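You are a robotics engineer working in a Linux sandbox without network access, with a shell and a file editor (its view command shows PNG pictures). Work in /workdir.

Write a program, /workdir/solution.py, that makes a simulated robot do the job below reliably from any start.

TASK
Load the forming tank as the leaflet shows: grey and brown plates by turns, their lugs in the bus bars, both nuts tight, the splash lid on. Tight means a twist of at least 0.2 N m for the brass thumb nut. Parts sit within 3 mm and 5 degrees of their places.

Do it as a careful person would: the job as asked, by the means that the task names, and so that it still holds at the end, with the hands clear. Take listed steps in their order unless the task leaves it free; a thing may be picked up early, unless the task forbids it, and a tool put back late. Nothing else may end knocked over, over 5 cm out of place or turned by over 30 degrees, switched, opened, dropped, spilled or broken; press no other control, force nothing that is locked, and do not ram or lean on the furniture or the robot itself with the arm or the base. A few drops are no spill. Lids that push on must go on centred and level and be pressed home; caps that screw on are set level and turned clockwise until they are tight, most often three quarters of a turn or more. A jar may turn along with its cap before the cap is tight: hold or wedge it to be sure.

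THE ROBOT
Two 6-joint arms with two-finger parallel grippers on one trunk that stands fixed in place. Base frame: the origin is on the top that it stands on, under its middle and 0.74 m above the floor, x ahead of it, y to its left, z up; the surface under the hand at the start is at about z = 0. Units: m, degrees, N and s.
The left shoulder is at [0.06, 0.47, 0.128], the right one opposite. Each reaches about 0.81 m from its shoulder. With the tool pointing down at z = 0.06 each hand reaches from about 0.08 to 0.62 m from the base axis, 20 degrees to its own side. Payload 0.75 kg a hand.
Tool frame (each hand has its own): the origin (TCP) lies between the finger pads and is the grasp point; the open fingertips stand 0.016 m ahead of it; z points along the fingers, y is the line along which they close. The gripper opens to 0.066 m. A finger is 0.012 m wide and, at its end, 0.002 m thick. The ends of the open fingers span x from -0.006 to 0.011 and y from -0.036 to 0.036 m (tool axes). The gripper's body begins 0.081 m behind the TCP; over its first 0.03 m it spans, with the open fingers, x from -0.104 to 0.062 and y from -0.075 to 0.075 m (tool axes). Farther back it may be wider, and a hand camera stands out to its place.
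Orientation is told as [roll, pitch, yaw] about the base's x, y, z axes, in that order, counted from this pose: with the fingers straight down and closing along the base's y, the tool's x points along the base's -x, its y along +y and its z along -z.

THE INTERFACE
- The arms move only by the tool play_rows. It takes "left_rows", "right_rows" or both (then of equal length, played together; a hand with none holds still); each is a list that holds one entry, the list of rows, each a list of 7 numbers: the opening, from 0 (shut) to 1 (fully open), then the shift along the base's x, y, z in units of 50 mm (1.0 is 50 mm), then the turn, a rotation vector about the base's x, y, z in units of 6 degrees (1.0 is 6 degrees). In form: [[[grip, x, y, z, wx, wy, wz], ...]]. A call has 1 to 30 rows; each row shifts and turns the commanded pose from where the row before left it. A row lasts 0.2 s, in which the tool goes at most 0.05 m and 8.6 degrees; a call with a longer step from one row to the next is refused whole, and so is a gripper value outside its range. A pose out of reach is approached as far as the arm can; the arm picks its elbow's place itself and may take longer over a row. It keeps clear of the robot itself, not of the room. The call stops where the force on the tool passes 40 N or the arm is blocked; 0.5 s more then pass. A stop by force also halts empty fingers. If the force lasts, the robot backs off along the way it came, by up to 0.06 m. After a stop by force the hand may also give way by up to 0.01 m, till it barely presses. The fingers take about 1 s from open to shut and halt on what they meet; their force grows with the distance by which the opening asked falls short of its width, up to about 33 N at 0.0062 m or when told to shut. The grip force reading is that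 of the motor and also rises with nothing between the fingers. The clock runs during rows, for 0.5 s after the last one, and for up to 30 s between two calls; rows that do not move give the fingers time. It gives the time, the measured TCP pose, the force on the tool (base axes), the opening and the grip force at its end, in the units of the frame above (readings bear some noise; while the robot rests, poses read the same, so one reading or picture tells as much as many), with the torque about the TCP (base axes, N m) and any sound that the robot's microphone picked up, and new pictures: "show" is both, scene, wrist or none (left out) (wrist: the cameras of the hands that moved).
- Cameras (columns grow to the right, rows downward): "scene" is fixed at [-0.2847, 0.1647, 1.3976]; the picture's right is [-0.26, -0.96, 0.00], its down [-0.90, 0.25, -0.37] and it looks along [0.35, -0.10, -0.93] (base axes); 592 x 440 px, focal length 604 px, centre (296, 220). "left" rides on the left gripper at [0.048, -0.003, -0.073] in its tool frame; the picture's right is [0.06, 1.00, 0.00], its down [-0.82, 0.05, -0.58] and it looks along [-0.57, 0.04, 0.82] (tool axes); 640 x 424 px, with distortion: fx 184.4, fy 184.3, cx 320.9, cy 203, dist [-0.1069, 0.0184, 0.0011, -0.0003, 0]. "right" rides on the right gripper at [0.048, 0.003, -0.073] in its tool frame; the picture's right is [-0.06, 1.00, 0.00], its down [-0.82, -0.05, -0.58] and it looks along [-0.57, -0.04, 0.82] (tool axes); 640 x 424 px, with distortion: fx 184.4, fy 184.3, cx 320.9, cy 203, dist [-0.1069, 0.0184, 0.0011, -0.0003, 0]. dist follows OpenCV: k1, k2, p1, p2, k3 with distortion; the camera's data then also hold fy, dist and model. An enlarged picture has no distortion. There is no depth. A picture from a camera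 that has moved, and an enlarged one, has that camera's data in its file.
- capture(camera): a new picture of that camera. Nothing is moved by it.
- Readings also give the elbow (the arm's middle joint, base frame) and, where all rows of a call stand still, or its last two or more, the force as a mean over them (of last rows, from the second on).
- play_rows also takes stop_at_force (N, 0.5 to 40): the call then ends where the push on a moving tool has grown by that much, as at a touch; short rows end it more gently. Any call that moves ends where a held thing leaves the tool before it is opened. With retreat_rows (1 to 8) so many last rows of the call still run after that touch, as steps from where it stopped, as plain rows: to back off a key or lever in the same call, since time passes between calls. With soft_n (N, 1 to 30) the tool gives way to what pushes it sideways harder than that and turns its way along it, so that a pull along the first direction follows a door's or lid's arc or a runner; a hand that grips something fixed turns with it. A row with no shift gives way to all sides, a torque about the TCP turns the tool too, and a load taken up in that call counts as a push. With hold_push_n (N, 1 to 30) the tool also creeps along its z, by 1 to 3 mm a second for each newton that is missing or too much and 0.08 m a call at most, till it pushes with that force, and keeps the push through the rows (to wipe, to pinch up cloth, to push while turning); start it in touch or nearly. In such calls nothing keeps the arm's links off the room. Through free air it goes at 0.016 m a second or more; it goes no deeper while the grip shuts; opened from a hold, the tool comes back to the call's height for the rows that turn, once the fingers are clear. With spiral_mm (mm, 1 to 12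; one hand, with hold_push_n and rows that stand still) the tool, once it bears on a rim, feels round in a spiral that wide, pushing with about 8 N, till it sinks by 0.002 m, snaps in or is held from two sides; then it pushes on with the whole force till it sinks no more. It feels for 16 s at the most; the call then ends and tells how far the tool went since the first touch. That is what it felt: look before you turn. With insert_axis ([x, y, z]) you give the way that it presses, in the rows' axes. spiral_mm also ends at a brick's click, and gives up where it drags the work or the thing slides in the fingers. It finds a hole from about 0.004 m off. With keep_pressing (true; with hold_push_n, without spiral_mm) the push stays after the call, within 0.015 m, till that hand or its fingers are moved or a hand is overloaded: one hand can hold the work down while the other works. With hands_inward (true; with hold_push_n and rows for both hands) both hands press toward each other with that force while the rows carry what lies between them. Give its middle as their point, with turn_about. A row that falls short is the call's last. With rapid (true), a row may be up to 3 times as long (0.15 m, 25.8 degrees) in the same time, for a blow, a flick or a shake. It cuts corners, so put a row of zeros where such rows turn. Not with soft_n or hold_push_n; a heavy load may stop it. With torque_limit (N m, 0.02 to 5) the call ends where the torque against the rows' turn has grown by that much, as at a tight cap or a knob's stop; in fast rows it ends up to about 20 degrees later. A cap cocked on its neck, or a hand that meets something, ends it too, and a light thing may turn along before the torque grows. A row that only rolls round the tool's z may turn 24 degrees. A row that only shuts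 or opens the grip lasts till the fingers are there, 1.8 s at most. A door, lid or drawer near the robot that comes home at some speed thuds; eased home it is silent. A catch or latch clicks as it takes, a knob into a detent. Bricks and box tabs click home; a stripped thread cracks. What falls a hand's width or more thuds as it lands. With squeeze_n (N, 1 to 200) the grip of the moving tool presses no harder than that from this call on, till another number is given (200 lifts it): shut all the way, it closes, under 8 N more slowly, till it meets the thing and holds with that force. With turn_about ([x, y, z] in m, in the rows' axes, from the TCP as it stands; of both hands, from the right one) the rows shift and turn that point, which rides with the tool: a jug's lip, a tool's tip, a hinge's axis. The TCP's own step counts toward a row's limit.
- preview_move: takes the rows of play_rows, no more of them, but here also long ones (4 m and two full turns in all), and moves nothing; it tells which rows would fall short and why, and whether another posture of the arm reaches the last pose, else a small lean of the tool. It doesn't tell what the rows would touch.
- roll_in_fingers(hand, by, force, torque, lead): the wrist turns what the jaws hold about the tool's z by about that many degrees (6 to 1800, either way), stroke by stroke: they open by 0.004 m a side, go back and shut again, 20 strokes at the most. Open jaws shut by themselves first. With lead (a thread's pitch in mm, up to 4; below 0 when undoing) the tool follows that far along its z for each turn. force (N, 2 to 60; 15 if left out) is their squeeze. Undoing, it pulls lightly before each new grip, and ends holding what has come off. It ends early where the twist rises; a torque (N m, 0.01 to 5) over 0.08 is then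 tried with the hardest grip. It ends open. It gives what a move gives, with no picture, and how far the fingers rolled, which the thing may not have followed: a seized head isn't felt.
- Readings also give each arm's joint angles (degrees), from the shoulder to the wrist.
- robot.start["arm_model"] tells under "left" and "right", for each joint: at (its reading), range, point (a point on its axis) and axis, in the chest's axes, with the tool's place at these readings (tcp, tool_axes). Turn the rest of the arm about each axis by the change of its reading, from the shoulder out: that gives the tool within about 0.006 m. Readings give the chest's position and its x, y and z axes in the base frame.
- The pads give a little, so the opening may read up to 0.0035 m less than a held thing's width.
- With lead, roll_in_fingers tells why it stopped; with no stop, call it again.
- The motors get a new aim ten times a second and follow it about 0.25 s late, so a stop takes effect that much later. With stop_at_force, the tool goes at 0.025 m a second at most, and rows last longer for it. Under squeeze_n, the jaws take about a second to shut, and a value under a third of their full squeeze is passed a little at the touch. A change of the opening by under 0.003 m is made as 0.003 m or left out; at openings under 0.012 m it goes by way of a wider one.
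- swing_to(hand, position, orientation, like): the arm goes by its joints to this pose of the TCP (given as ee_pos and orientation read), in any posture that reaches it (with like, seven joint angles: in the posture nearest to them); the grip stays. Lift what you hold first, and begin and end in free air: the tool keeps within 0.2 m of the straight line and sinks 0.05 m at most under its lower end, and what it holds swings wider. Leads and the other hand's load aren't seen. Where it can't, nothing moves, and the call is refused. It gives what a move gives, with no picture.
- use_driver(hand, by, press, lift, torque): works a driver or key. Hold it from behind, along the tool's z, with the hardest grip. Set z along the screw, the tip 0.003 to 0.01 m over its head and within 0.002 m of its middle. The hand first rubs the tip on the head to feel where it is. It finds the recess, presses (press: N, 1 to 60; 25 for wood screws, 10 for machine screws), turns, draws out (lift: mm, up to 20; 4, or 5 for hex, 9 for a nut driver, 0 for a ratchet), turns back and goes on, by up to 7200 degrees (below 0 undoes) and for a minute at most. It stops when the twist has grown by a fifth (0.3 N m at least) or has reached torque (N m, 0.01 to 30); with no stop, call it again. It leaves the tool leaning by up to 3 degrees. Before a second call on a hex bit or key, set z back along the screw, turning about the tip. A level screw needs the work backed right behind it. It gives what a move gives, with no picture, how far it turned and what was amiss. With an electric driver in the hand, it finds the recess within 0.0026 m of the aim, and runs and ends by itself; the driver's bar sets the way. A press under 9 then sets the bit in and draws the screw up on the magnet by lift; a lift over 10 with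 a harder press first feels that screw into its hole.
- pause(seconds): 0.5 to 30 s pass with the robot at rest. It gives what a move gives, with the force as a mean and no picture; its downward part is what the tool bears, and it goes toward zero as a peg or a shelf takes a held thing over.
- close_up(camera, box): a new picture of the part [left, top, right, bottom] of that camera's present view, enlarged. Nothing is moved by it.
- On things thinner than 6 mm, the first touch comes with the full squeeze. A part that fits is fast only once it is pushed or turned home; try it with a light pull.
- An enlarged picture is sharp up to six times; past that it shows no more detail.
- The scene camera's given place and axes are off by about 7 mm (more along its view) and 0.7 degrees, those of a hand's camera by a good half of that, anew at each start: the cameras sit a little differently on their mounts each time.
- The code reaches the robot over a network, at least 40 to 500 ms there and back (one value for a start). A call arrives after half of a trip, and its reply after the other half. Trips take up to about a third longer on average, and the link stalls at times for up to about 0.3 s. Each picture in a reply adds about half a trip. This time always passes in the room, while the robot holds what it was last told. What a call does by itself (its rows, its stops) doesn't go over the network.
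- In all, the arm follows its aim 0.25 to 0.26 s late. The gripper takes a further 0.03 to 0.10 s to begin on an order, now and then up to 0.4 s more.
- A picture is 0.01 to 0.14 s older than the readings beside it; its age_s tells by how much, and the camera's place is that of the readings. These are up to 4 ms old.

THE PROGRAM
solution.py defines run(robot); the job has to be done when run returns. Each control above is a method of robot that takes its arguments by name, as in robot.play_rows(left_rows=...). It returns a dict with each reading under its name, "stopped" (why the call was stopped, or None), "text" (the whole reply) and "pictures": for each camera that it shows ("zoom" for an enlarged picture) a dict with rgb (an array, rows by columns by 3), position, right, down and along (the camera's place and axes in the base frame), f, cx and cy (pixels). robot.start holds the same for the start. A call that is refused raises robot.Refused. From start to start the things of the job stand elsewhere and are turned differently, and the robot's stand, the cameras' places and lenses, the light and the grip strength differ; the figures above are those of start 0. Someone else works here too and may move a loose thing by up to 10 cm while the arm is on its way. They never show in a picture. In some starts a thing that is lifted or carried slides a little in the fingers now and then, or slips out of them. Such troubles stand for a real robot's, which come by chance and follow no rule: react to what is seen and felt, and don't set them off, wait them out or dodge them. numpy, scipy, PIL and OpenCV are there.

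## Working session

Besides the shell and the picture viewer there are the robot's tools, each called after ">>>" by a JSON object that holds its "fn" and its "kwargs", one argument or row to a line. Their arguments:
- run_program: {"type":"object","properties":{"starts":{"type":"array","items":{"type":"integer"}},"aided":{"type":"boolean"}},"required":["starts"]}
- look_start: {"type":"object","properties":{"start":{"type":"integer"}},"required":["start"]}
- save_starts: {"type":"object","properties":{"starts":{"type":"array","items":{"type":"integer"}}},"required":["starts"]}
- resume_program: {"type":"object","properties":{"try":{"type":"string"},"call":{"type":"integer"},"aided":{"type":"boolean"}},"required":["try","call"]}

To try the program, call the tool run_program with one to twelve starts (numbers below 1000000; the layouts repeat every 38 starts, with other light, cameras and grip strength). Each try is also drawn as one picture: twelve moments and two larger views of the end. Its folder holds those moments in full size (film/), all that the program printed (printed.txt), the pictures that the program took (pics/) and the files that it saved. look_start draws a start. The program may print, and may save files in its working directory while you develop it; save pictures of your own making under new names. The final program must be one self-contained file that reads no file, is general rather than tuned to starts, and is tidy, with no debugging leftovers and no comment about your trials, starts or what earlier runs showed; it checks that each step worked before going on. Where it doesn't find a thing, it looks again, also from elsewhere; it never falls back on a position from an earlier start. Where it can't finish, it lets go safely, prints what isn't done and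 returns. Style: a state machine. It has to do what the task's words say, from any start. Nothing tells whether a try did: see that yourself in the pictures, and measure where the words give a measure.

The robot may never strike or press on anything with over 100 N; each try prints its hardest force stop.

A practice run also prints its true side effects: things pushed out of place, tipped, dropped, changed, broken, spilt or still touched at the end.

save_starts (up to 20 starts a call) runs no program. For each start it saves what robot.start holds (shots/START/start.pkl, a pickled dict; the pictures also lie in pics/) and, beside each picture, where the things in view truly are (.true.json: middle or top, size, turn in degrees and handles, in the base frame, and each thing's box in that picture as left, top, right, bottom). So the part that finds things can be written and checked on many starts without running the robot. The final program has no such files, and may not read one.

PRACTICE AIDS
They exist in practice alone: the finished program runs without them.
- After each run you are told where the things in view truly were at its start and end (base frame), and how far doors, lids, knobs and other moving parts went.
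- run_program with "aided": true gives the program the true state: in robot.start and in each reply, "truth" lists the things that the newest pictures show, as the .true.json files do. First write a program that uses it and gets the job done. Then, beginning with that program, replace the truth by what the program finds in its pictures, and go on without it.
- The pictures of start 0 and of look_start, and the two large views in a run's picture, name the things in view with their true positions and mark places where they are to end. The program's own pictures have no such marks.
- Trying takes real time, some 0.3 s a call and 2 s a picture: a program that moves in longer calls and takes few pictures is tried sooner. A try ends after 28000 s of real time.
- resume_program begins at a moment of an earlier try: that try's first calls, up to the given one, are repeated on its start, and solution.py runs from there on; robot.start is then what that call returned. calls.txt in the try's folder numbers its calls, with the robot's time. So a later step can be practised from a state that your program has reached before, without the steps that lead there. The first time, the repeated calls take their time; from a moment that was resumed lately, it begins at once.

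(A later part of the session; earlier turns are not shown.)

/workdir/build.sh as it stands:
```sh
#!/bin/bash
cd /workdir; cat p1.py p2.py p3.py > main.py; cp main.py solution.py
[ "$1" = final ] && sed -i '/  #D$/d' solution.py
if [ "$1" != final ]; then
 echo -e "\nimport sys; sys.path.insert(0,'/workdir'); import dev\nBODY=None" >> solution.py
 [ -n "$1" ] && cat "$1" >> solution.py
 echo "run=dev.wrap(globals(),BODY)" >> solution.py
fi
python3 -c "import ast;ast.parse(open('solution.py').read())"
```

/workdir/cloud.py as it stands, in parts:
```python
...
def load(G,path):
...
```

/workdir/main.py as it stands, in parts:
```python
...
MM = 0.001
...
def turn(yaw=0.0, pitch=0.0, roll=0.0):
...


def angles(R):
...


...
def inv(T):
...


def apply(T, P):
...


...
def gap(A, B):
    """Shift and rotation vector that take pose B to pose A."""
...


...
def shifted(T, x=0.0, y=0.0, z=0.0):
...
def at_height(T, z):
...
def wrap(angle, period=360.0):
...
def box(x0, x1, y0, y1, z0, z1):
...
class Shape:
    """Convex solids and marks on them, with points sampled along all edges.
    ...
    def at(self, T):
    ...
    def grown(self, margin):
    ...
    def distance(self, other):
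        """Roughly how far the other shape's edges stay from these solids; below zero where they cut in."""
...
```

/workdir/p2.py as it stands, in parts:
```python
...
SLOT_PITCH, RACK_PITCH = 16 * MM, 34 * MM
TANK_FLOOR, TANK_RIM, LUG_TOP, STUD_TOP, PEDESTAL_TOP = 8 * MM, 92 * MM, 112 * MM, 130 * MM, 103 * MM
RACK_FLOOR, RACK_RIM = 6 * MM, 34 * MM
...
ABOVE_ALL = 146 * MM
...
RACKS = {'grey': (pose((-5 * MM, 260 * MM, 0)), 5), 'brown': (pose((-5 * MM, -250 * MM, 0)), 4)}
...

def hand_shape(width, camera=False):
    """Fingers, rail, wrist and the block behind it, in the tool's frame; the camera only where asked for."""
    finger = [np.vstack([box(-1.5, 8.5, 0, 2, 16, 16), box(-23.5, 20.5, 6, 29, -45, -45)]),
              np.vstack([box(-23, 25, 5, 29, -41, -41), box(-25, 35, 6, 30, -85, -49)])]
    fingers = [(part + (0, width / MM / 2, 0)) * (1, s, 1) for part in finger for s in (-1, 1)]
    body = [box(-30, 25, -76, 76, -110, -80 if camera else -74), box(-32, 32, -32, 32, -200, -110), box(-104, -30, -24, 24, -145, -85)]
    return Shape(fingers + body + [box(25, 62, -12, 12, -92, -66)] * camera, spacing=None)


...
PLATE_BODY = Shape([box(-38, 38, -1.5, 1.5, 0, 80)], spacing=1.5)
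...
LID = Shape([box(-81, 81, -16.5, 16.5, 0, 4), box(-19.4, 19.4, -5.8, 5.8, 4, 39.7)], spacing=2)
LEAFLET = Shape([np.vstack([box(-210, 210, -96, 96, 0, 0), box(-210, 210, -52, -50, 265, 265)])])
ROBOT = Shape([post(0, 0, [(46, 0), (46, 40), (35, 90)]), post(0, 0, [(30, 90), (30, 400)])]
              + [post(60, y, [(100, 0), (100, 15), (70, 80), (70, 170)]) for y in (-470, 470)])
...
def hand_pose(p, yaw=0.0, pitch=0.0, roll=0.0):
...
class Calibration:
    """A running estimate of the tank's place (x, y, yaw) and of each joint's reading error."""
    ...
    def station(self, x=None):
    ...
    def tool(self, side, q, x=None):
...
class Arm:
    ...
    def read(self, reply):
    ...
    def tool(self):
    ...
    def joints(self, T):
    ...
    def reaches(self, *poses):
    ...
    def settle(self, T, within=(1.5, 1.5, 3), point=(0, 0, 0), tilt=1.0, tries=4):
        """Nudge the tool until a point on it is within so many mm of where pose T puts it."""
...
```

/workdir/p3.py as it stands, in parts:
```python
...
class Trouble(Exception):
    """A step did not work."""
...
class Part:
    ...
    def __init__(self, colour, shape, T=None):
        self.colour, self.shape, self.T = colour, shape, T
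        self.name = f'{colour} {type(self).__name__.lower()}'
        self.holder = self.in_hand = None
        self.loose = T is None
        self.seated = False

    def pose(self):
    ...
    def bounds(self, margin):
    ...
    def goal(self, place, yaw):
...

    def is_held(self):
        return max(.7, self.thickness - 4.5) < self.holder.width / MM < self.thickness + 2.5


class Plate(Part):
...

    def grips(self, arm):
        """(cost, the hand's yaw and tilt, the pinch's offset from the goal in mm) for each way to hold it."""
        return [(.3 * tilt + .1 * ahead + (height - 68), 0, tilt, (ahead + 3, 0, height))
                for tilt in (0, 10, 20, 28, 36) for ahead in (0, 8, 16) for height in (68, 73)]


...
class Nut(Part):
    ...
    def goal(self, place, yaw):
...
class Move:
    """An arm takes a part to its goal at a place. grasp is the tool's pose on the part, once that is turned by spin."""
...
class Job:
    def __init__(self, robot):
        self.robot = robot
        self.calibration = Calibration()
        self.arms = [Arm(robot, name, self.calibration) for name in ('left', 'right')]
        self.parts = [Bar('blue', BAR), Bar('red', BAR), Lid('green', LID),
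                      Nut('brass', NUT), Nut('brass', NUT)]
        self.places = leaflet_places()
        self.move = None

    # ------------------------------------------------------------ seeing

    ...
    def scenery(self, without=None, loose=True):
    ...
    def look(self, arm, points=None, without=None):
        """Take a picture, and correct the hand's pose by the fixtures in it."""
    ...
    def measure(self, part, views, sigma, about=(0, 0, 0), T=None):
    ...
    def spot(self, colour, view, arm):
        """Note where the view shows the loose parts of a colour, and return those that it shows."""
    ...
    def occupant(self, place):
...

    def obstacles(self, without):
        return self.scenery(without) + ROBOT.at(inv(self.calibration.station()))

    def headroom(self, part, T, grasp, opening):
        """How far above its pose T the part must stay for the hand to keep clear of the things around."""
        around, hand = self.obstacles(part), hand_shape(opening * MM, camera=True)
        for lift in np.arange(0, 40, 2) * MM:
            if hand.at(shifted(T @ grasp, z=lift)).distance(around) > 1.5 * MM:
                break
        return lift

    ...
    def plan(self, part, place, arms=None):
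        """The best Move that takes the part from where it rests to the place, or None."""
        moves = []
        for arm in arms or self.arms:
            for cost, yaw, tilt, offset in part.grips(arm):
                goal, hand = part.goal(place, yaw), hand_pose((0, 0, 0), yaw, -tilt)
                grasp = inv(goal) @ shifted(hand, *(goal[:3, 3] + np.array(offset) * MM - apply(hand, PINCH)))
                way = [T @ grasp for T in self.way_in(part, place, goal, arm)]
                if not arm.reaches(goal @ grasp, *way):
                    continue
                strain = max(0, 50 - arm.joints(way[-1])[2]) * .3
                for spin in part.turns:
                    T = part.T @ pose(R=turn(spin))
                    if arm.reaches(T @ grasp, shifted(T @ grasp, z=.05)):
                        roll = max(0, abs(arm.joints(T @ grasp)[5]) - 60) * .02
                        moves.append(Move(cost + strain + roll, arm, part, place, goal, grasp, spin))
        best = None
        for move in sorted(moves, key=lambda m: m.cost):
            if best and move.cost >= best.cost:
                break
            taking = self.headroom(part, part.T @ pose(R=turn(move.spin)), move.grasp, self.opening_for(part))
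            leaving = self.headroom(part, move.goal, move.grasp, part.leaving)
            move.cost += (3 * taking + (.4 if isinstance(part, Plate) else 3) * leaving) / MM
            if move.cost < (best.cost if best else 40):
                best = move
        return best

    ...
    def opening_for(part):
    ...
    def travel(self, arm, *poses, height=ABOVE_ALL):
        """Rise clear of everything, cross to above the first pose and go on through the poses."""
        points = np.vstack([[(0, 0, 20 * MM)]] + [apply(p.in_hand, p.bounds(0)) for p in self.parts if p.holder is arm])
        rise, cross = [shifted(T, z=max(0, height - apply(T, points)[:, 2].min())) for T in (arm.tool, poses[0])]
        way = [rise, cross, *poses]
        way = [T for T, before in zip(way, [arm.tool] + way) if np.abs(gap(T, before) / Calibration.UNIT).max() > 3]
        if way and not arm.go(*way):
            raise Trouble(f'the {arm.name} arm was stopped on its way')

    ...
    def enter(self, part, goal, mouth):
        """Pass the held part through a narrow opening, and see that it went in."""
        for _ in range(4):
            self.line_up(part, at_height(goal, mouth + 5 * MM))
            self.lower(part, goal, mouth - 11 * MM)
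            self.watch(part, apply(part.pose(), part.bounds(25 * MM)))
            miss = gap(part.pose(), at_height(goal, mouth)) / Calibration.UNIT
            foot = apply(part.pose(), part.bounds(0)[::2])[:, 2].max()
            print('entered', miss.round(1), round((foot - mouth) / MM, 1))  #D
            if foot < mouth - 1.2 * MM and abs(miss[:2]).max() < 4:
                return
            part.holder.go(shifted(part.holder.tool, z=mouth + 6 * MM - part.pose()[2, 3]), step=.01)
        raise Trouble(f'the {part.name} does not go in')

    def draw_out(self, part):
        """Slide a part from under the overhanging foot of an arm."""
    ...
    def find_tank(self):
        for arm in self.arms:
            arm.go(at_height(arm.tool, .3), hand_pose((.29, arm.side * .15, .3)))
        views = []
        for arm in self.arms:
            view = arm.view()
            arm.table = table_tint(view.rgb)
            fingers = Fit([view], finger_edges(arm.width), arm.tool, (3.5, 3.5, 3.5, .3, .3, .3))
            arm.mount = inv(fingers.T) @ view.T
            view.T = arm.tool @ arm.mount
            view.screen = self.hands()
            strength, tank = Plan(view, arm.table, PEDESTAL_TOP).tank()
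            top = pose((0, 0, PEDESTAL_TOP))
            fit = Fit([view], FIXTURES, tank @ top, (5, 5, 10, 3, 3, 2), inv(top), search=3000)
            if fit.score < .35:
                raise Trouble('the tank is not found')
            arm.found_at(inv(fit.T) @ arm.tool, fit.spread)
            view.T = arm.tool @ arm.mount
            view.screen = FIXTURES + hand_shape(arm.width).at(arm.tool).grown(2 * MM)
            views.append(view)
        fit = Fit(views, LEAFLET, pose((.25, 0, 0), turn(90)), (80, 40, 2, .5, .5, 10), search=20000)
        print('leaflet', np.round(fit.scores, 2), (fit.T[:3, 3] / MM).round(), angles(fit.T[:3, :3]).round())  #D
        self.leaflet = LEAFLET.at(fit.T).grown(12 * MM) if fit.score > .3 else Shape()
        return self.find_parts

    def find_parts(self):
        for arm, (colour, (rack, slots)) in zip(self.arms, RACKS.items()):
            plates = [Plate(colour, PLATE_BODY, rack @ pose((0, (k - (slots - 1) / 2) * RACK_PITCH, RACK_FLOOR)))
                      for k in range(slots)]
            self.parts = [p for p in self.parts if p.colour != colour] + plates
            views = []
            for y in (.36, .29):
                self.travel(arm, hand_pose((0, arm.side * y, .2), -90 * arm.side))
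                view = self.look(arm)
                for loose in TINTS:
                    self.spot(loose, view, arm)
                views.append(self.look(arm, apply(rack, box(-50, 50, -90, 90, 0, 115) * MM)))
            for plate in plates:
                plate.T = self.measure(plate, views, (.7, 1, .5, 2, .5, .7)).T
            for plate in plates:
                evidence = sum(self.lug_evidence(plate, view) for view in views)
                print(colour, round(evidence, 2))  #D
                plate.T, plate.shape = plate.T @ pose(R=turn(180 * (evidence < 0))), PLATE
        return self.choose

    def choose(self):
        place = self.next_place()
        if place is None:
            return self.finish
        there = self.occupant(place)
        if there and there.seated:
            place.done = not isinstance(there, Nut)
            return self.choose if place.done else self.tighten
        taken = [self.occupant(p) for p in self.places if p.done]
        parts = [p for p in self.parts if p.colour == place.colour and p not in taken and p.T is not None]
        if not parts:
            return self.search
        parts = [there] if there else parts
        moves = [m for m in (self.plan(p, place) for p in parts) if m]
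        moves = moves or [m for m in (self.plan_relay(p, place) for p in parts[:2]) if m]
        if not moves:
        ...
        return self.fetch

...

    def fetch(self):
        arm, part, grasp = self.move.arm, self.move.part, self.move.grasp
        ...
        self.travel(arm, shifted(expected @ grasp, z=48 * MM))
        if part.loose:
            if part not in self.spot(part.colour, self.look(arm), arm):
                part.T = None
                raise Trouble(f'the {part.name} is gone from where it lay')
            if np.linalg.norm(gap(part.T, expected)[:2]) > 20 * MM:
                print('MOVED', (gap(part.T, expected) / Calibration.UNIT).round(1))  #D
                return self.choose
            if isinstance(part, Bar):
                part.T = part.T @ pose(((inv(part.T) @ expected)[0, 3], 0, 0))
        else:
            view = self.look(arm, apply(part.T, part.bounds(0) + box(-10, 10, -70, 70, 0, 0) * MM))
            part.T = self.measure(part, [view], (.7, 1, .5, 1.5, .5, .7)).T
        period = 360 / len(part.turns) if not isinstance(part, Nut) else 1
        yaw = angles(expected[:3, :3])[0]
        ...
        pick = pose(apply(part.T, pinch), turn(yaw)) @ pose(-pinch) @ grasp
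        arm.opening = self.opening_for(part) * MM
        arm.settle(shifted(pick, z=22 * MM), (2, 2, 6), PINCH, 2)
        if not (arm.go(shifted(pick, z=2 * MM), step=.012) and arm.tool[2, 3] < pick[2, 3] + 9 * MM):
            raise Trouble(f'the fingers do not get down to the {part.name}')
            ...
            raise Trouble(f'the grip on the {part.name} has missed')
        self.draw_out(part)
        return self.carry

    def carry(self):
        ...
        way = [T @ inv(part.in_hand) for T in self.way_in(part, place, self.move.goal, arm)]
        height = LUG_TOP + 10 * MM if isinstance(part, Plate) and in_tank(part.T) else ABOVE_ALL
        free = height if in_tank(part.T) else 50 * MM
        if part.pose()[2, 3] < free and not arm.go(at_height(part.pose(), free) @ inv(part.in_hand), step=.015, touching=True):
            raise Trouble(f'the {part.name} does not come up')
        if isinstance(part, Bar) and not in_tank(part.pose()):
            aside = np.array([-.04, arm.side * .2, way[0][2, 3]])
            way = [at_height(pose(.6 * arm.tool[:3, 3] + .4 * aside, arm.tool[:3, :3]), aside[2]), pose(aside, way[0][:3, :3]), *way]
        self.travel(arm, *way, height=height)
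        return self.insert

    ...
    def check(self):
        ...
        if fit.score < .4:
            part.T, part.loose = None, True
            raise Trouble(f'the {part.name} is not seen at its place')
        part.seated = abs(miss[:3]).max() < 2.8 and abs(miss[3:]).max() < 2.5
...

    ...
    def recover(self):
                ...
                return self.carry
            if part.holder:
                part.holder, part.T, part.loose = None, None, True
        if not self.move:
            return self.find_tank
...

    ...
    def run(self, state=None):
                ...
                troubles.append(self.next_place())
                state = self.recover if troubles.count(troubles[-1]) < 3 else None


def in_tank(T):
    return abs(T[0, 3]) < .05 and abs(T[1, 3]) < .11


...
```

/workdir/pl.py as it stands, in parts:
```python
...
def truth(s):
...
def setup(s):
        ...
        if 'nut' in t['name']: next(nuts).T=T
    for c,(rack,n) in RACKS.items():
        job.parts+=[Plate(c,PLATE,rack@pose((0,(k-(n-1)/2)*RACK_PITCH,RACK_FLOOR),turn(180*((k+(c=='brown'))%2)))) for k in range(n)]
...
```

```bash
cd /workdir && cp p3.py p3_c4.py && cp p2.py p2_c4.py && python3 - <<'E'
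import re
def sub(f,a,b,n=1):
    s=open(f).read();assert s.count(a)==n,(a,s.count(a));open(f,'w').write(s.replace(a,b))
sub('p2.py','def hand_shape(width, camera=False):','def hand_shape(width, camera=False, spacing=None):')
sub('p2.py','* camera, spacing=None)','* camera, spacing=spacing)')
sub('p2.py','LEAFLET = Shape(','HAND = hand_shape(40 * MM, camera=True, spacing=12)\nLEAFLET = Shape(')
f='p3.py'
sub(f,'''        self.move = None

''','''        self.leaflet = Shape()
        self.move = None
        self.failed_picks = []

''')
sub(f,'''    def obstacles(self, without):
        return self.scenery(without) + ROBOT.at(inv(self.calibration.station()))

''','''    def crowding(self, load, poses):
        """A cost that grows as the hand and its load come near the leaflet or the robot's body."""
        walls = self.leaflet + ROBOT.at(inv(self.calibration.station()))
        return sum(max(0, 40 - walls.distance(load.at(T)) / MM) ** 2 / 60 for T in poses)

    def pick_cost(self, arm, pick, lifted):
        strain = max(0, 50 - arm.joints(lifted)[2]) * .3 + max(0, abs(arm.joints(pick)[5]) - 60) * .02
        failures = sum(by is arm and np.abs(gap(T, pick) / Calibration.UNIT).max() < 12 for by, T in self.failed_picks)
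        return strain + self.crowding(HAND, [pick]) + 15 * failures

''')
sub(f,'around, hand = self.obstacles(part), hand_shape','around, hand = self.scenery(part), hand_shape')
sub(f,'''                    if arm.reaches(T @ grasp, shifted(T @ grasp, z=.05)):
                        roll = max(0, abs(arm.joints(T @ grasp)[5]) - 60) * .02
                        moves.append(Move(cost + strain + roll, arm, part, place, goal, grasp, spin))
''','''                    pick, lifted = T @ grasp, at_height(T, part.carrying_height()) @ grasp
                    if arm.reaches(pick, lifted):
                        total = cost + strain + self.pick_cost(arm, pick, lifted)
                        moves.append(Move(total, arm, part, place, goal, grasp, spin))
''')
sub(f,'''            move.cost += (3 * taking + (.4 if isinstance(part, Plate) else 3) * leaving) / MM
            if move.cost < (best.cost if best else 40):
                best = move
''','''            squeeze = (3 * taking + (.4 if isinstance(part, Plate) else 3) * leaving) / MM
            move.cost += squeeze
            if squeeze < 30 and move.cost < (best.cost if best else 80):
                best = move
''')
sub(f,'''    def is_held(self):''','''    def carrying_height(self):
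        return ABOVE_ALL

    def is_held(self):''')
sub(f,'''    def grips(self, arm):
        """(cost''','''    def carrying_height(self):
        return LUG_TOP + 10 * MM if in_tank(self.T) else ABOVE_ALL

    def grips(self, arm):
        """(cost''')
sub(f,'''        points = np.vstack([[(0, 0, 20 * MM)]] + [apply(p.in_hand, p.bounds(0)) for p in self.parts if p.holder is arm])
        rise, cross = [shifted(T, z=max(0, height - apply(T, points)[:, 2].min())) for T in (arm.tool, poses[0])]
        way = [rise, cross, *poses]
''','''        load = sum((p.shape.at(p.in_hand) for p in self.parts if p.holder is arm), HAND)
        rise, cross = [shifted(T, z=max(0, height - apply(T, load.edges[:, 0])[:, 2].min())) for T in (arm.tool, poses[0])]
        open_air = (-.04, arm.side * .2), (.03, arm.side * .32)
        detours = [[]] + [[pose((*xy, T[2, 3]), T[:3, :3]) for T in (rise, cross)] for xy in open_air]
        detour = min(detours, key=lambda via: 5 * len(via) + self.crowding(
            load, [self.calibration.tool(arm.side, q) for q in arm.way([rise, *via, cross], .04)]))
        if detour: print('detour', detour[0][:3, 3])  #D
        way = [rise, *detour, cross, *poses]
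''')
sub(f,'''            if foot < mouth - 1.2 * MM and abs''','''            if mouth - foot > min(5 * MM, (mouth - goal[2, 3] - part.rest) / 2) and abs''')
sub(f,"LEAFLET.at(fit.T).grown(12 * MM) if","LEAFLET.at(fit.T).grown(5 * MM) if")
sub(f,'''        height = LUG_TOP + 10 * MM if isinstance(part, Plate) and in_tank(part.T) else ABOVE_ALL
''','''        height = part.carrying_height()
''')
sub(f,'''        if isinstance(part, Bar) and not in_tank(part.pose()):
            aside = np.array([-.04, arm.side * .2, way[0][2, 3]])
            way = [at_height(pose(.6 * arm.tool[:3, 3] + .4 * aside, arm.tool[:3, :3]), aside[2]), pose(aside, way[0][:3, :3]), *way]
''','')
sub(f,'''        if part.loose:
            if part not in self.spot(part.colour, self.look(arm), arm):
                part.T = None
                raise Trouble(f'the {part.name} is gone from where it lay')
            if np.linalg.norm(gap(part.T, expected)[:2]) > 20 * MM:
                print('MOVED', (gap(part.T, expected) / Calibration.UNIT).round(1))  #D
                return self.choose
''','''        if part.loose:
            for _ in range(4):
                before = part.T
                if part not in self.spot(part.colour, self.look(arm), arm):
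                    part.T = None
                    raise Trouble(f'the {part.name} is gone from where it lay')
                if np.linalg.norm(gap(part.T, before)[:2]) < 4 * MM:
                    break
            turned = wrap(gap(part.T, expected)[5], 180) * (not isinstance(part, Nut))
            if np.linalg.norm(gap(part.T, expected)[:2]) > 15 * MM or abs(turned) > 10:
                print('MOVED', (gap(part.T, expected) / Calibration.UNIT).round(1))  #D
                return self.choose
''')
sub(f,'''        arm.opening = self.opening_for(part) * MM
        arm.settle(shifted(pick, z=22 * MM)''','''        arm.opening = self.opening_for(part) * MM
        self.failed_picks.append((arm, pick))
        arm.settle(shifted(pick, z=22 * MM)''')
sub(f,'''        self.draw_out(part)
''','''        self.failed_picks.pop()
        self.draw_out(part)
''')
sub(f,'''            if part.holder:
                part.holder, part.T, part.loose = None, None, True
''','''            if part.holder:
                part.lost_at, part.holder, part.T, part.loose = part.pose(), None, None, True
''')
sub(f,'''        self.holder = self.in_hand = None''','''        self.holder = self.in_hand = self.lost_at = None''')
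sub(f,'''            part.T, part.loose = None, True
            raise Trouble(f'the {part.name} is not seen at''','''            part.lost_at, part.T, part.loose = part.T, None, True
            raise Trouble(f'the {part.name} is not seen at''')
sub(f,'''        there = self.occupant(place)
        if there and''','''        if any(isinstance(p, Plate) and p.T is None for p in self.parts):
            return self.search_plate
        there = self.occupant(place)
        if there and''')
sub(f,'''    def fetch(self):''','''    def search_plate(self):
        """Look for a plate that has fallen, in the free slots below where it was lost."""
        plate = next(p for p in self.parts if isinstance(p, Plate) and p.T is None)
        arm = self.move.arm
        slots = [p.T for p in self.places if p.colour in RACKS] + [T for colour in RACKS for T in rack_slots(colour)]
        others = [p.T for p in self.parts if isinstance(p, Plate) and p is not plate]
        free = [T for T in slots if all(np.linalg.norm(gap(T, other)[:2]) > SLOT_PITCH / 2 for other in others)]
        free.sort(key=lambda T: np.linalg.norm(gap(T, plate.lost_at)[:2]))
        facing = turn(180 * (plate.lost_at[0, 0] < 0))
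        print('lost at', (plate.lost_at[:3, 3] / MM).round())  #D
        for aside in (.07, -.07):
            x, y, _ = plate.lost_at[:3, 3]
            self.travel(arm, hand_pose((x - .02, y + aside * arm.side, .17), -60 * arm.side * (aside > 0)))
            view = self.look(arm, box(x - .07, x + .07, y - .09, y + .09, 0, .12))
            fits = [self.measure(plate, [view], (1, 1.5, 3, 2, 2, 1), T=pose(T[:3, 3], facing)) for T in free[:3]]
            fit = max(fits, key=lambda f: f.score)
            print('The slots', [round(f.score, 2) for f in fits], (fit.T[:3, 3] / MM).round(), angles(fit.T[:3, :3]).round())  #D
            if fit.score > .55:
                plate.T, plate.loose = fit.T, False
                return self.choose
        raise Trouble(f'the {plate.name} that fell is not found')

    def fetch(self):''')
sub(f,'''        for arm, (colour, (rack, slots)) in zip(self.arms, RACKS.items()):
            plates = [Plate(colour, PLATE_BODY, rack @ pose((0, (k - (slots - 1) / 2) * RACK_PITCH, RACK_FLOOR)))
                      for k in range(slots)]
''','''        for arm, (colour, (rack, _)) in zip(self.arms, RACKS.items()):
            plates = [Plate(colour, PLATE_BODY, T) for T in rack_slots(colour)]
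''')
sub(f,'''def in_tank(T):''','''def rack_slots(colour):
    rack, slots = RACKS[colour]
    return [rack @ pose((0, (k - (slots - 1) / 2) * RACK_PITCH, RACK_FLOOR)) for k in range(slots)]


def in_tank(T):''')
sub(f,'troubles.count(troubles[-1]) < 3','troubles.count(troubles[-1]) < 5')
E
./build.sh && sed -i 's/    for c,(rack,n) in RACKS.items():/    lf=[t for t in tr if "leaflet" in t["name"]]\n    if lf: job.leaflet=LEAFLET.at(W@pose((*lf[0]["centre"][:2],0),turn(90+wrap(lf[0]["yaw"]-90,180)))).grown(.005)\n    for c,(rack,n) in RACKS.items():/' pl.py && python3 -c "
import pl
for s in (0,3,16):
    print([t for t in pl.truth(s) if 'leaflet' in t['name']][:1])"; ls shots | tr '\n' ' '; nproc
```

```text
[{'name': 'tank leaflet', 'centre': [0.504, 0.09, 0.133], 'size': [0.42, 0.193, 0.265], 'yaw': -100.0, 'tilt': 0, 'foot_top_z': [0.0, 0.265], 'box': [164, 177, 445, 359]}]
[{'name': 'tank leaflet', 'centre': [0.595, 0.048, 0.133], 'size': [0.42, 0.193, 0.265], 'yaw': -98.0, 'tilt': 0, 'foot_top_z': [0.0, 0.265], 'box': [166, 203, 400, 377]}]
[]
0 1 10 11 12 13 14 15 16 17 18 19 2 20 21 22 23 24 25 26 27 28 29 3 30 31 32 33 34 35 36 37 4 5 6 7 8 9 2
```

```bash
cd /workdir && (python3 pl.py l $(seq 0 18) > v/pl1.txt 2>&1 & python3 pl.py l $(seq 19 37) > v/pl2.txt 2>&1; wait; cat v/pl1.txt v/pl2.txt | cut -c1-230; python3 pl.py a 0 5 1 2 13 10 | cut -c1-330)
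```

```text
0 [310.  30.] l>blue t0 c0 h0/0 e51 | r>red t9 c2 h0/0 e54 | r>brass t33 c17 h0/0 e48 | r>brass t0 c0 h0/0 e72 | l>green t0 c0 h0/0 e52 1s
1 [310. -70.] l>blue t27 c7 h0/0 e55 | r>red t0 c1 h0/0 e75 | r>brass t14 c7 h0/0 e57 | r>brass t0 c0 h0/0 e96 | r>green t0 c0 h0/0 e66 1s
2 [260. -20.] l>blue t9 c2 h0/0 e57 | r>red t0 c0 h0/0 e67 | r>brass t14 c8 h0/0 e45 | r>brass t0 c0 h0/0 e91 | r>green t0 c1 h0/0 e58 1s
3 [310.  30.] l>blue t0 c0 h0/0 e51 | r>red t9 c2 h0/0 e54 | r>brass t33 c16 h0/0 e48 | r>brass t0 c0 h0/0 e72 | l>green t0 c0 h0/0 e52 1s
4 [260. -20.] l>blue t9 c2 h0/0 e57 | r>red t0 c0 h0/0 e67 | r>brass t14 c8 h0/0 e45 | r>brass t0 c6 h0/0 e91 | r>green t9 c2 h0/0 e71 1s
5 [310. -20.] l>blue t9 c3 h0/0 e45 | r>red t0 c0 h0/0 e59 | r>brass t25 c14 h0/0 e55 | r>brass t0 c11 h0/0 e85 | r>green t0 c0 h0/0 e48 1s
6 [260. -20.] l>blue t9 c2 h0/0 e57 | r>red t0 c0 h0/0 e67 | r>brass t14 c8 h0/0 e45 | r>brass t0 c2 h0/0 e91 | l>green t27 c12 h0/0 e81 1s
7 [310.  30.] l>blue t0 c0 h0/0 e51 | r>red t9 c2 h0/0 e54 | r>brass t33 c17 h0/0 e48 | r>brass t0 c0 h0/0 e72 | l>green t0 c0 h0/0 e52 1s
8 [310.  30.] l>blue t0 c2 h0/0 e51 | r>red t9 c2 h0/0 e54 | r>brass t33 c17 h0/0 e48 | r>brass t0 c0 h0/0 e72 | l>green t0 c0 h0/0 e52 1s
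9 [310.  30.] l>blue t0 c0 h0/0 e51 | r>red t9 c2 h0/0 e54 | r>brass t33 c16 h0/0 e48 | r>brass t0 c0 h0/0 e72 | l>green t0 c22 h6/0 e50 2s
10 [210.  30.] l>blue t0 c0 h0/0 e69 | r>red t0 c0 h0/0 e53 | r>brass t25 c12 h0/0 e49 | r>brass t0 c1 h0/0 e84 | r>green t9 c28 h0/0 e59 1s
11 [310.  30.] l>blue t0 c0 h0/0 e51 | r>red t9 c2 h0/0 e54 | r>brass t33 c17 h0/0 e48 | r>brass t0 c0 h0/0 e72 | l>green t0 c0 h0/0 e52 1s
12 [310.  30.] l>blue t0 c0 h0/0 e51 | r>red t9 c2 h0/0 e54 | r>brass t33 c17 h0/0 e48 | r>brass t0 c0 h0/0 e72 | l>green t0 c0 h0/0 e52 1s
13 [260.  30.] l>blue t0 c0 h0/0 e62 | r>red t0 c1 h0/0 e46 | r>brass t25 c16 h0/0 e41 | r>brass t0 c0 h0/0 e79 | l>green t9 c3 h0/0 e74 1s
14 [310.  30.] l>blue t9 c4 h0/0 e64 | r>red t9 c2 h0/0 e54 | r>brass t33 c17 h0/0 e48 | r>brass t14 c13 h0/0 e89 | l>green t9 c2 h0/0 e66 1s
15 [260. -20.] l>blue t9 c2 h0/0 e57 | r>red t0 c0 h0/0 e67 | r>brass t14 c10 h0/0 e45 | r>brass t0 c5 h0/0 e91 | r>green t9 c8 h0/0 e70 2s
16 [310. -70.] l>blue t27 c6 h0/0 e55 | r>red t0 c0 h0/0 e75 | r>brass t14 c7 h0/0 e57 | r>brass t0 c0 h0/0 e96 | r>green t9 c2 h0/0 e77 1s
17 [310.  30.] l>blue t0 c1 h0/0 e51 | r>red t9 c2 h0/0 e54 | r>brass t33 c17 h0/0 e48 | r>brass t0 c0 h0/0 e72 | l>green t0 c0 h0/0 e52 1s
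18 [260.  30.] l>blue t0 c0 h0/0 e62 | r>red t27 c7 h0/0 e85 | r>brass t25 c15 h0/0 e41 | r>brass t0 c0 h0/0 e79 | l>green t0 c2 h0/0 e61 1s
19 [310.  30.] l>blue t0 c0 h0/0 e51 | r>red t9 c2 h0/0 e54 | r>brass t33 c16 h0/0 e48 | r>brass t0 c0 h0/0 e72 | l>green t0 c1 h0/0 e52 1s
20 [310. -70.] l>blue t27 c5 h0/0 e55 | r>red t0 c0 h0/0 e75 | r>brass t14 c7 h0/0 e57 | r>brass t0 c0 h0/0 e96 | r>green t0 c0 h0/0 e66 1s
21 [310.  30.] l>blue t0 c0 h0/0 e51 | r>red t9 c2 h0/0 e54 | r>brass t33 c16 h0/0 e48 | r>brass t0 c0 h0/0 e72 | l>green t9 c6 h0/0 e64 1s
22 [260. -20.] l>blue t9 c2 h0/0 e57 | r>red t0 c0 h0/0 e67 | r>brass t14 c8 h0/0 e45 | r>brass t14 c13 h0/0 e105 | r>green t0 c2 h0/0 e57 1s
23 [310. -20.] l>blue t9 c3 h0/0 e45 | r>red t0 c0 h0/0 e59 | r>brass t25 c12 h0/0 e55 | r>brass t0 c0 h0/0 e85 | r>green t0 c0 h0/0 e48 1s
24 [310.  30.] l>blue t0 c0 h0/0 e51 | r>red t9 c2 h0/0 e54 | r>brass t33 c17 h0/0 e48 | r>brass t33 c23 h0/0 e107 | l>green t0 c0 h0/0 e52 1s
25 [310.  30.] l>blue t0 c0 h0/0 e51 | r>red t9 c2 h0/0 e54 | r>brass t33 c16 h0/0 e48 | r>brass t0 c0 h0/0 e72 | r>green t19 c4 h0/0 e60 1s
26 [310.  30.] l>blue t0 c0 h0/0 e51 | r>red t9 c2 h0/0 e54 | r>brass t33 c16 h0/0 e48 | r>brass t0 c0 h0/0 e72 | l>green t0 c2 h0/0 e51 1s
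27 [310.  30.] l>blue t0 c0 h0/0 e51 | r>red t9 c2 h0/0 e54 | r>brass t33 c17 h0/0 e48 | r>brass t0 c0 h0/0 e72 | l>green t9 c2 h0/0 e66 1s
28 [310.  30.] l>blue t0 c0 h0/0 e51 | r>red t9 c2 h0/0 e54 | r>brass t33 c16 h0/0 e48 | r>brass t0 c0 h0/0 e72 | l>green t0 c0 h0/0 e52 1s
29 [310.  30.] l>blue t0 c0 h0/0 e51 | r>red t9 c2 h0/0 e54 | r>brass t33 c17 h0/0 e48 | r>brass t0 c0 h0/0 e72 | l>green t0 c0 h0/0 e52 1s
30 [260. -20.] l>blue t9 c2 h0/0 e57 | r>red t0 c0 h0/0 e67 | r>brass t25 c19 h0/0 e64 | r>brass t40 c20 h0/0 e127 | r>green t0 c1 h0/0 e58 1s
31 [310.  30.] l>blue t0 c0 h0/0 e51 | r>red t9 c2 h0/0 e54 | r>brass t33 c18 h0/0 e48 | r>brass t0 c0 h0/0 e72 | l>green t0 c2 h0/0 e51 1s
32 [310.  30.] l>blue t0 c0 h0/0 e51 | r>red t9 c2 h0/0 e54 | r>brass t33 c17 h0/0 e48 | r>brass t0 c0 h0/0 e72 | r>green t19 c4 h0/0 e60 1s
33 [310.  30.] l>blue t0 c0 h0/0 e51 | r>red t9 c2 h0/0 e54 | r>brass t33 c17 h0/0 e48 | r>brass t0 c0 h0/0 e72 | l>green t0 c2 h0/0 e51 1s
34 [310. -70.] l>blue t27 c5 h0/0 e55 | r>red t0 c0 h0/0 e75 | r>brass t14 c7 h0/0 e57 | r>brass t0 c0 h0/0 e96 | r>green t0 c2 h0/0 e65 1s
35 [310.  30.] l>blue t0 c0 h0/0 e51 | r>red t9 c2 h0/0 e54 | r>brass t33 c17 h0/0 e48 | r>brass t0 c0 h0/0 e72 | l>green t0 c2 h0/0 e51 1s
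36 [260.  30.] l>blue t0 c0 h0/0 e62 | r>red t0 c1 h0/0 e46 | r>brass t25 c15 h0/0 e41 | r>brass t0 c0 h0/0 e79 | l>green t27 c7 h0/0 e93 1s
37 [310.  30.] l>blue t0 c0 h0/0 e51 | r>red t9 c2 h0/0 e54 | r>brass t33 c17 h0/0 e48 | r>brass t0 c0 h0/0 e72 | l>green t0 c2 h0/0 e51 1s
0 [310.  30.] l>9 t28 c23 h0/16 e44 | l>7 t10 c3 h0/0 e46 | l>5 t0 c0 h0/0 e52 | l>3 t0 c1 h0/0 e63 | l>1 t0 c5 h0/10 e73 | r>6 t19 c8 h0/6 e50 | l>2 t10 c8 h0/0 e74 | r>4 t28 c14 h0/8 e41 | r>6 t19 c9 h0/6 e50 | r>8 t0 c3 h0/2 e46 | l>blue t0 c0 h0/0 e51 | r>red t9 c2 h0/0 e54 | r>brass t33 c17 h0/0 e48 | r>brass t0 c0 h0/0 e72
5 [310. -20.] l>5 t19 c6 h0/0 e47 | r>9 t0 c6 h0/10 e70 | l>7 t36 c23 h2/0 e44 | l>5 t19 c6 h0/0 e47 | l>3 t0 c3 h0/0 e43 | l>1 t0 c5 h0/10 e57 | r>2 t19 c10 h0/6 e43 | r>4 t10 c4 h0/4 e49 | r>6 t0 c2 h0/2 e54 | r>8 t0 c2 h0/2 e65 | l>blue t9 c3 h0/0 e45 | r>red t0 c0 h0/0 e59 | r>brass t25 c14 h0/0 e55 | r>brass t0 c11 h0/0 e85
1 [310. -70.] l>3 t28 c15 h0/0 e44 | r>9 t0 c4 h0/10 e82 | l>3 t28 c15 h0/0 e44 | r>7 t0 c0 h0/0 e75 | l>3 t28 c11 h0/0 e46 | r>5 t0 c0 h0/0 e66 | l>3 t28 c15 h0/0 e44 | l>1 t19 c14 h0/14 e53 | r>2 t0 c1 h0/2 e48 | r>4 t0 c0 h0/2 e61 | r>6 t0 c2 h0/2 e70 | r>8 t0 c2 h0/2 e79 | l>blue t27 c7 h0/0 e55 | r>red t0 c1 h0/0 e75 | r>br
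2 [260. -20.] l>5 t10 c3 h0/0 e47 | r>9 t0 c4 h0/10 e78 | l>7 t28 c15 h0/0 e43 | l>5 t10 c3 h0/0 e47 | l>3 t0 c1 h0/0 e55 | l>1 t0 c5 h0/10 e66 | r>2 t10 c6 h0/4 e43 | r>4 t0 c0 h0/2 e51 | r>6 t0 c2 h0/2 e64 | r>8 t0 c2 h0/2 e74 | l>blue t9 c2 h0/0 e57 | r>red t0 c0 h0/0 e67 | r>brass t14 c8 h0/0 e45 | r>brass t0 c0 h0/0 e91 | r
13 [260.  30.] l>9 t19 c14 h0/18 e47 | l>7 t0 c0 h0/0 e49 | l>5 t0 c0 h0/0 e62 | l>3 t0 c1 h0/0 e72 | l>1 t0 c5 h0/10 e80 | r>6 t0 c2 h0/2 e42 | l>2 t0 c5 h0/0 e75 | r>4 t19 c11 h0/6 e41 | r>6 t0 c4 h0/2 e42 | r>8 t0 c2 h0/2 e57 | l>blue t0 c0 h0/0 e62 | r>red t0 c1 h0/0 e46 | r>brass t25 c16 h0/0 e41 | r>brass t0 c0 h0/0 e79 | 
10 [210.  30.] l>9 t0 c6 h0/10 e41 | l>7 t0 c0 h0/0 e57 | l>5 t0 c0 h0/0 e68 | l>3 t0 c1 h0/0 e78 | l>1 t0 c5 h0/10 e86 | r>6 t0 c0 h0/2 e52 | l>2 t0 c5 h0/0 e81 | r>4 t10 c7 h0/4 e41 | r>6 t0 c1 h0/2 e52 | r>8 t0 c2 h0/2 e64 | l>blue t0 c0 h0/0 e69 | r>red t0 c0 h0/0 e53 | r>brass t25 c12 h0/0 e49 | r>brass t0 c1 h0/0 e84 | r>g
```

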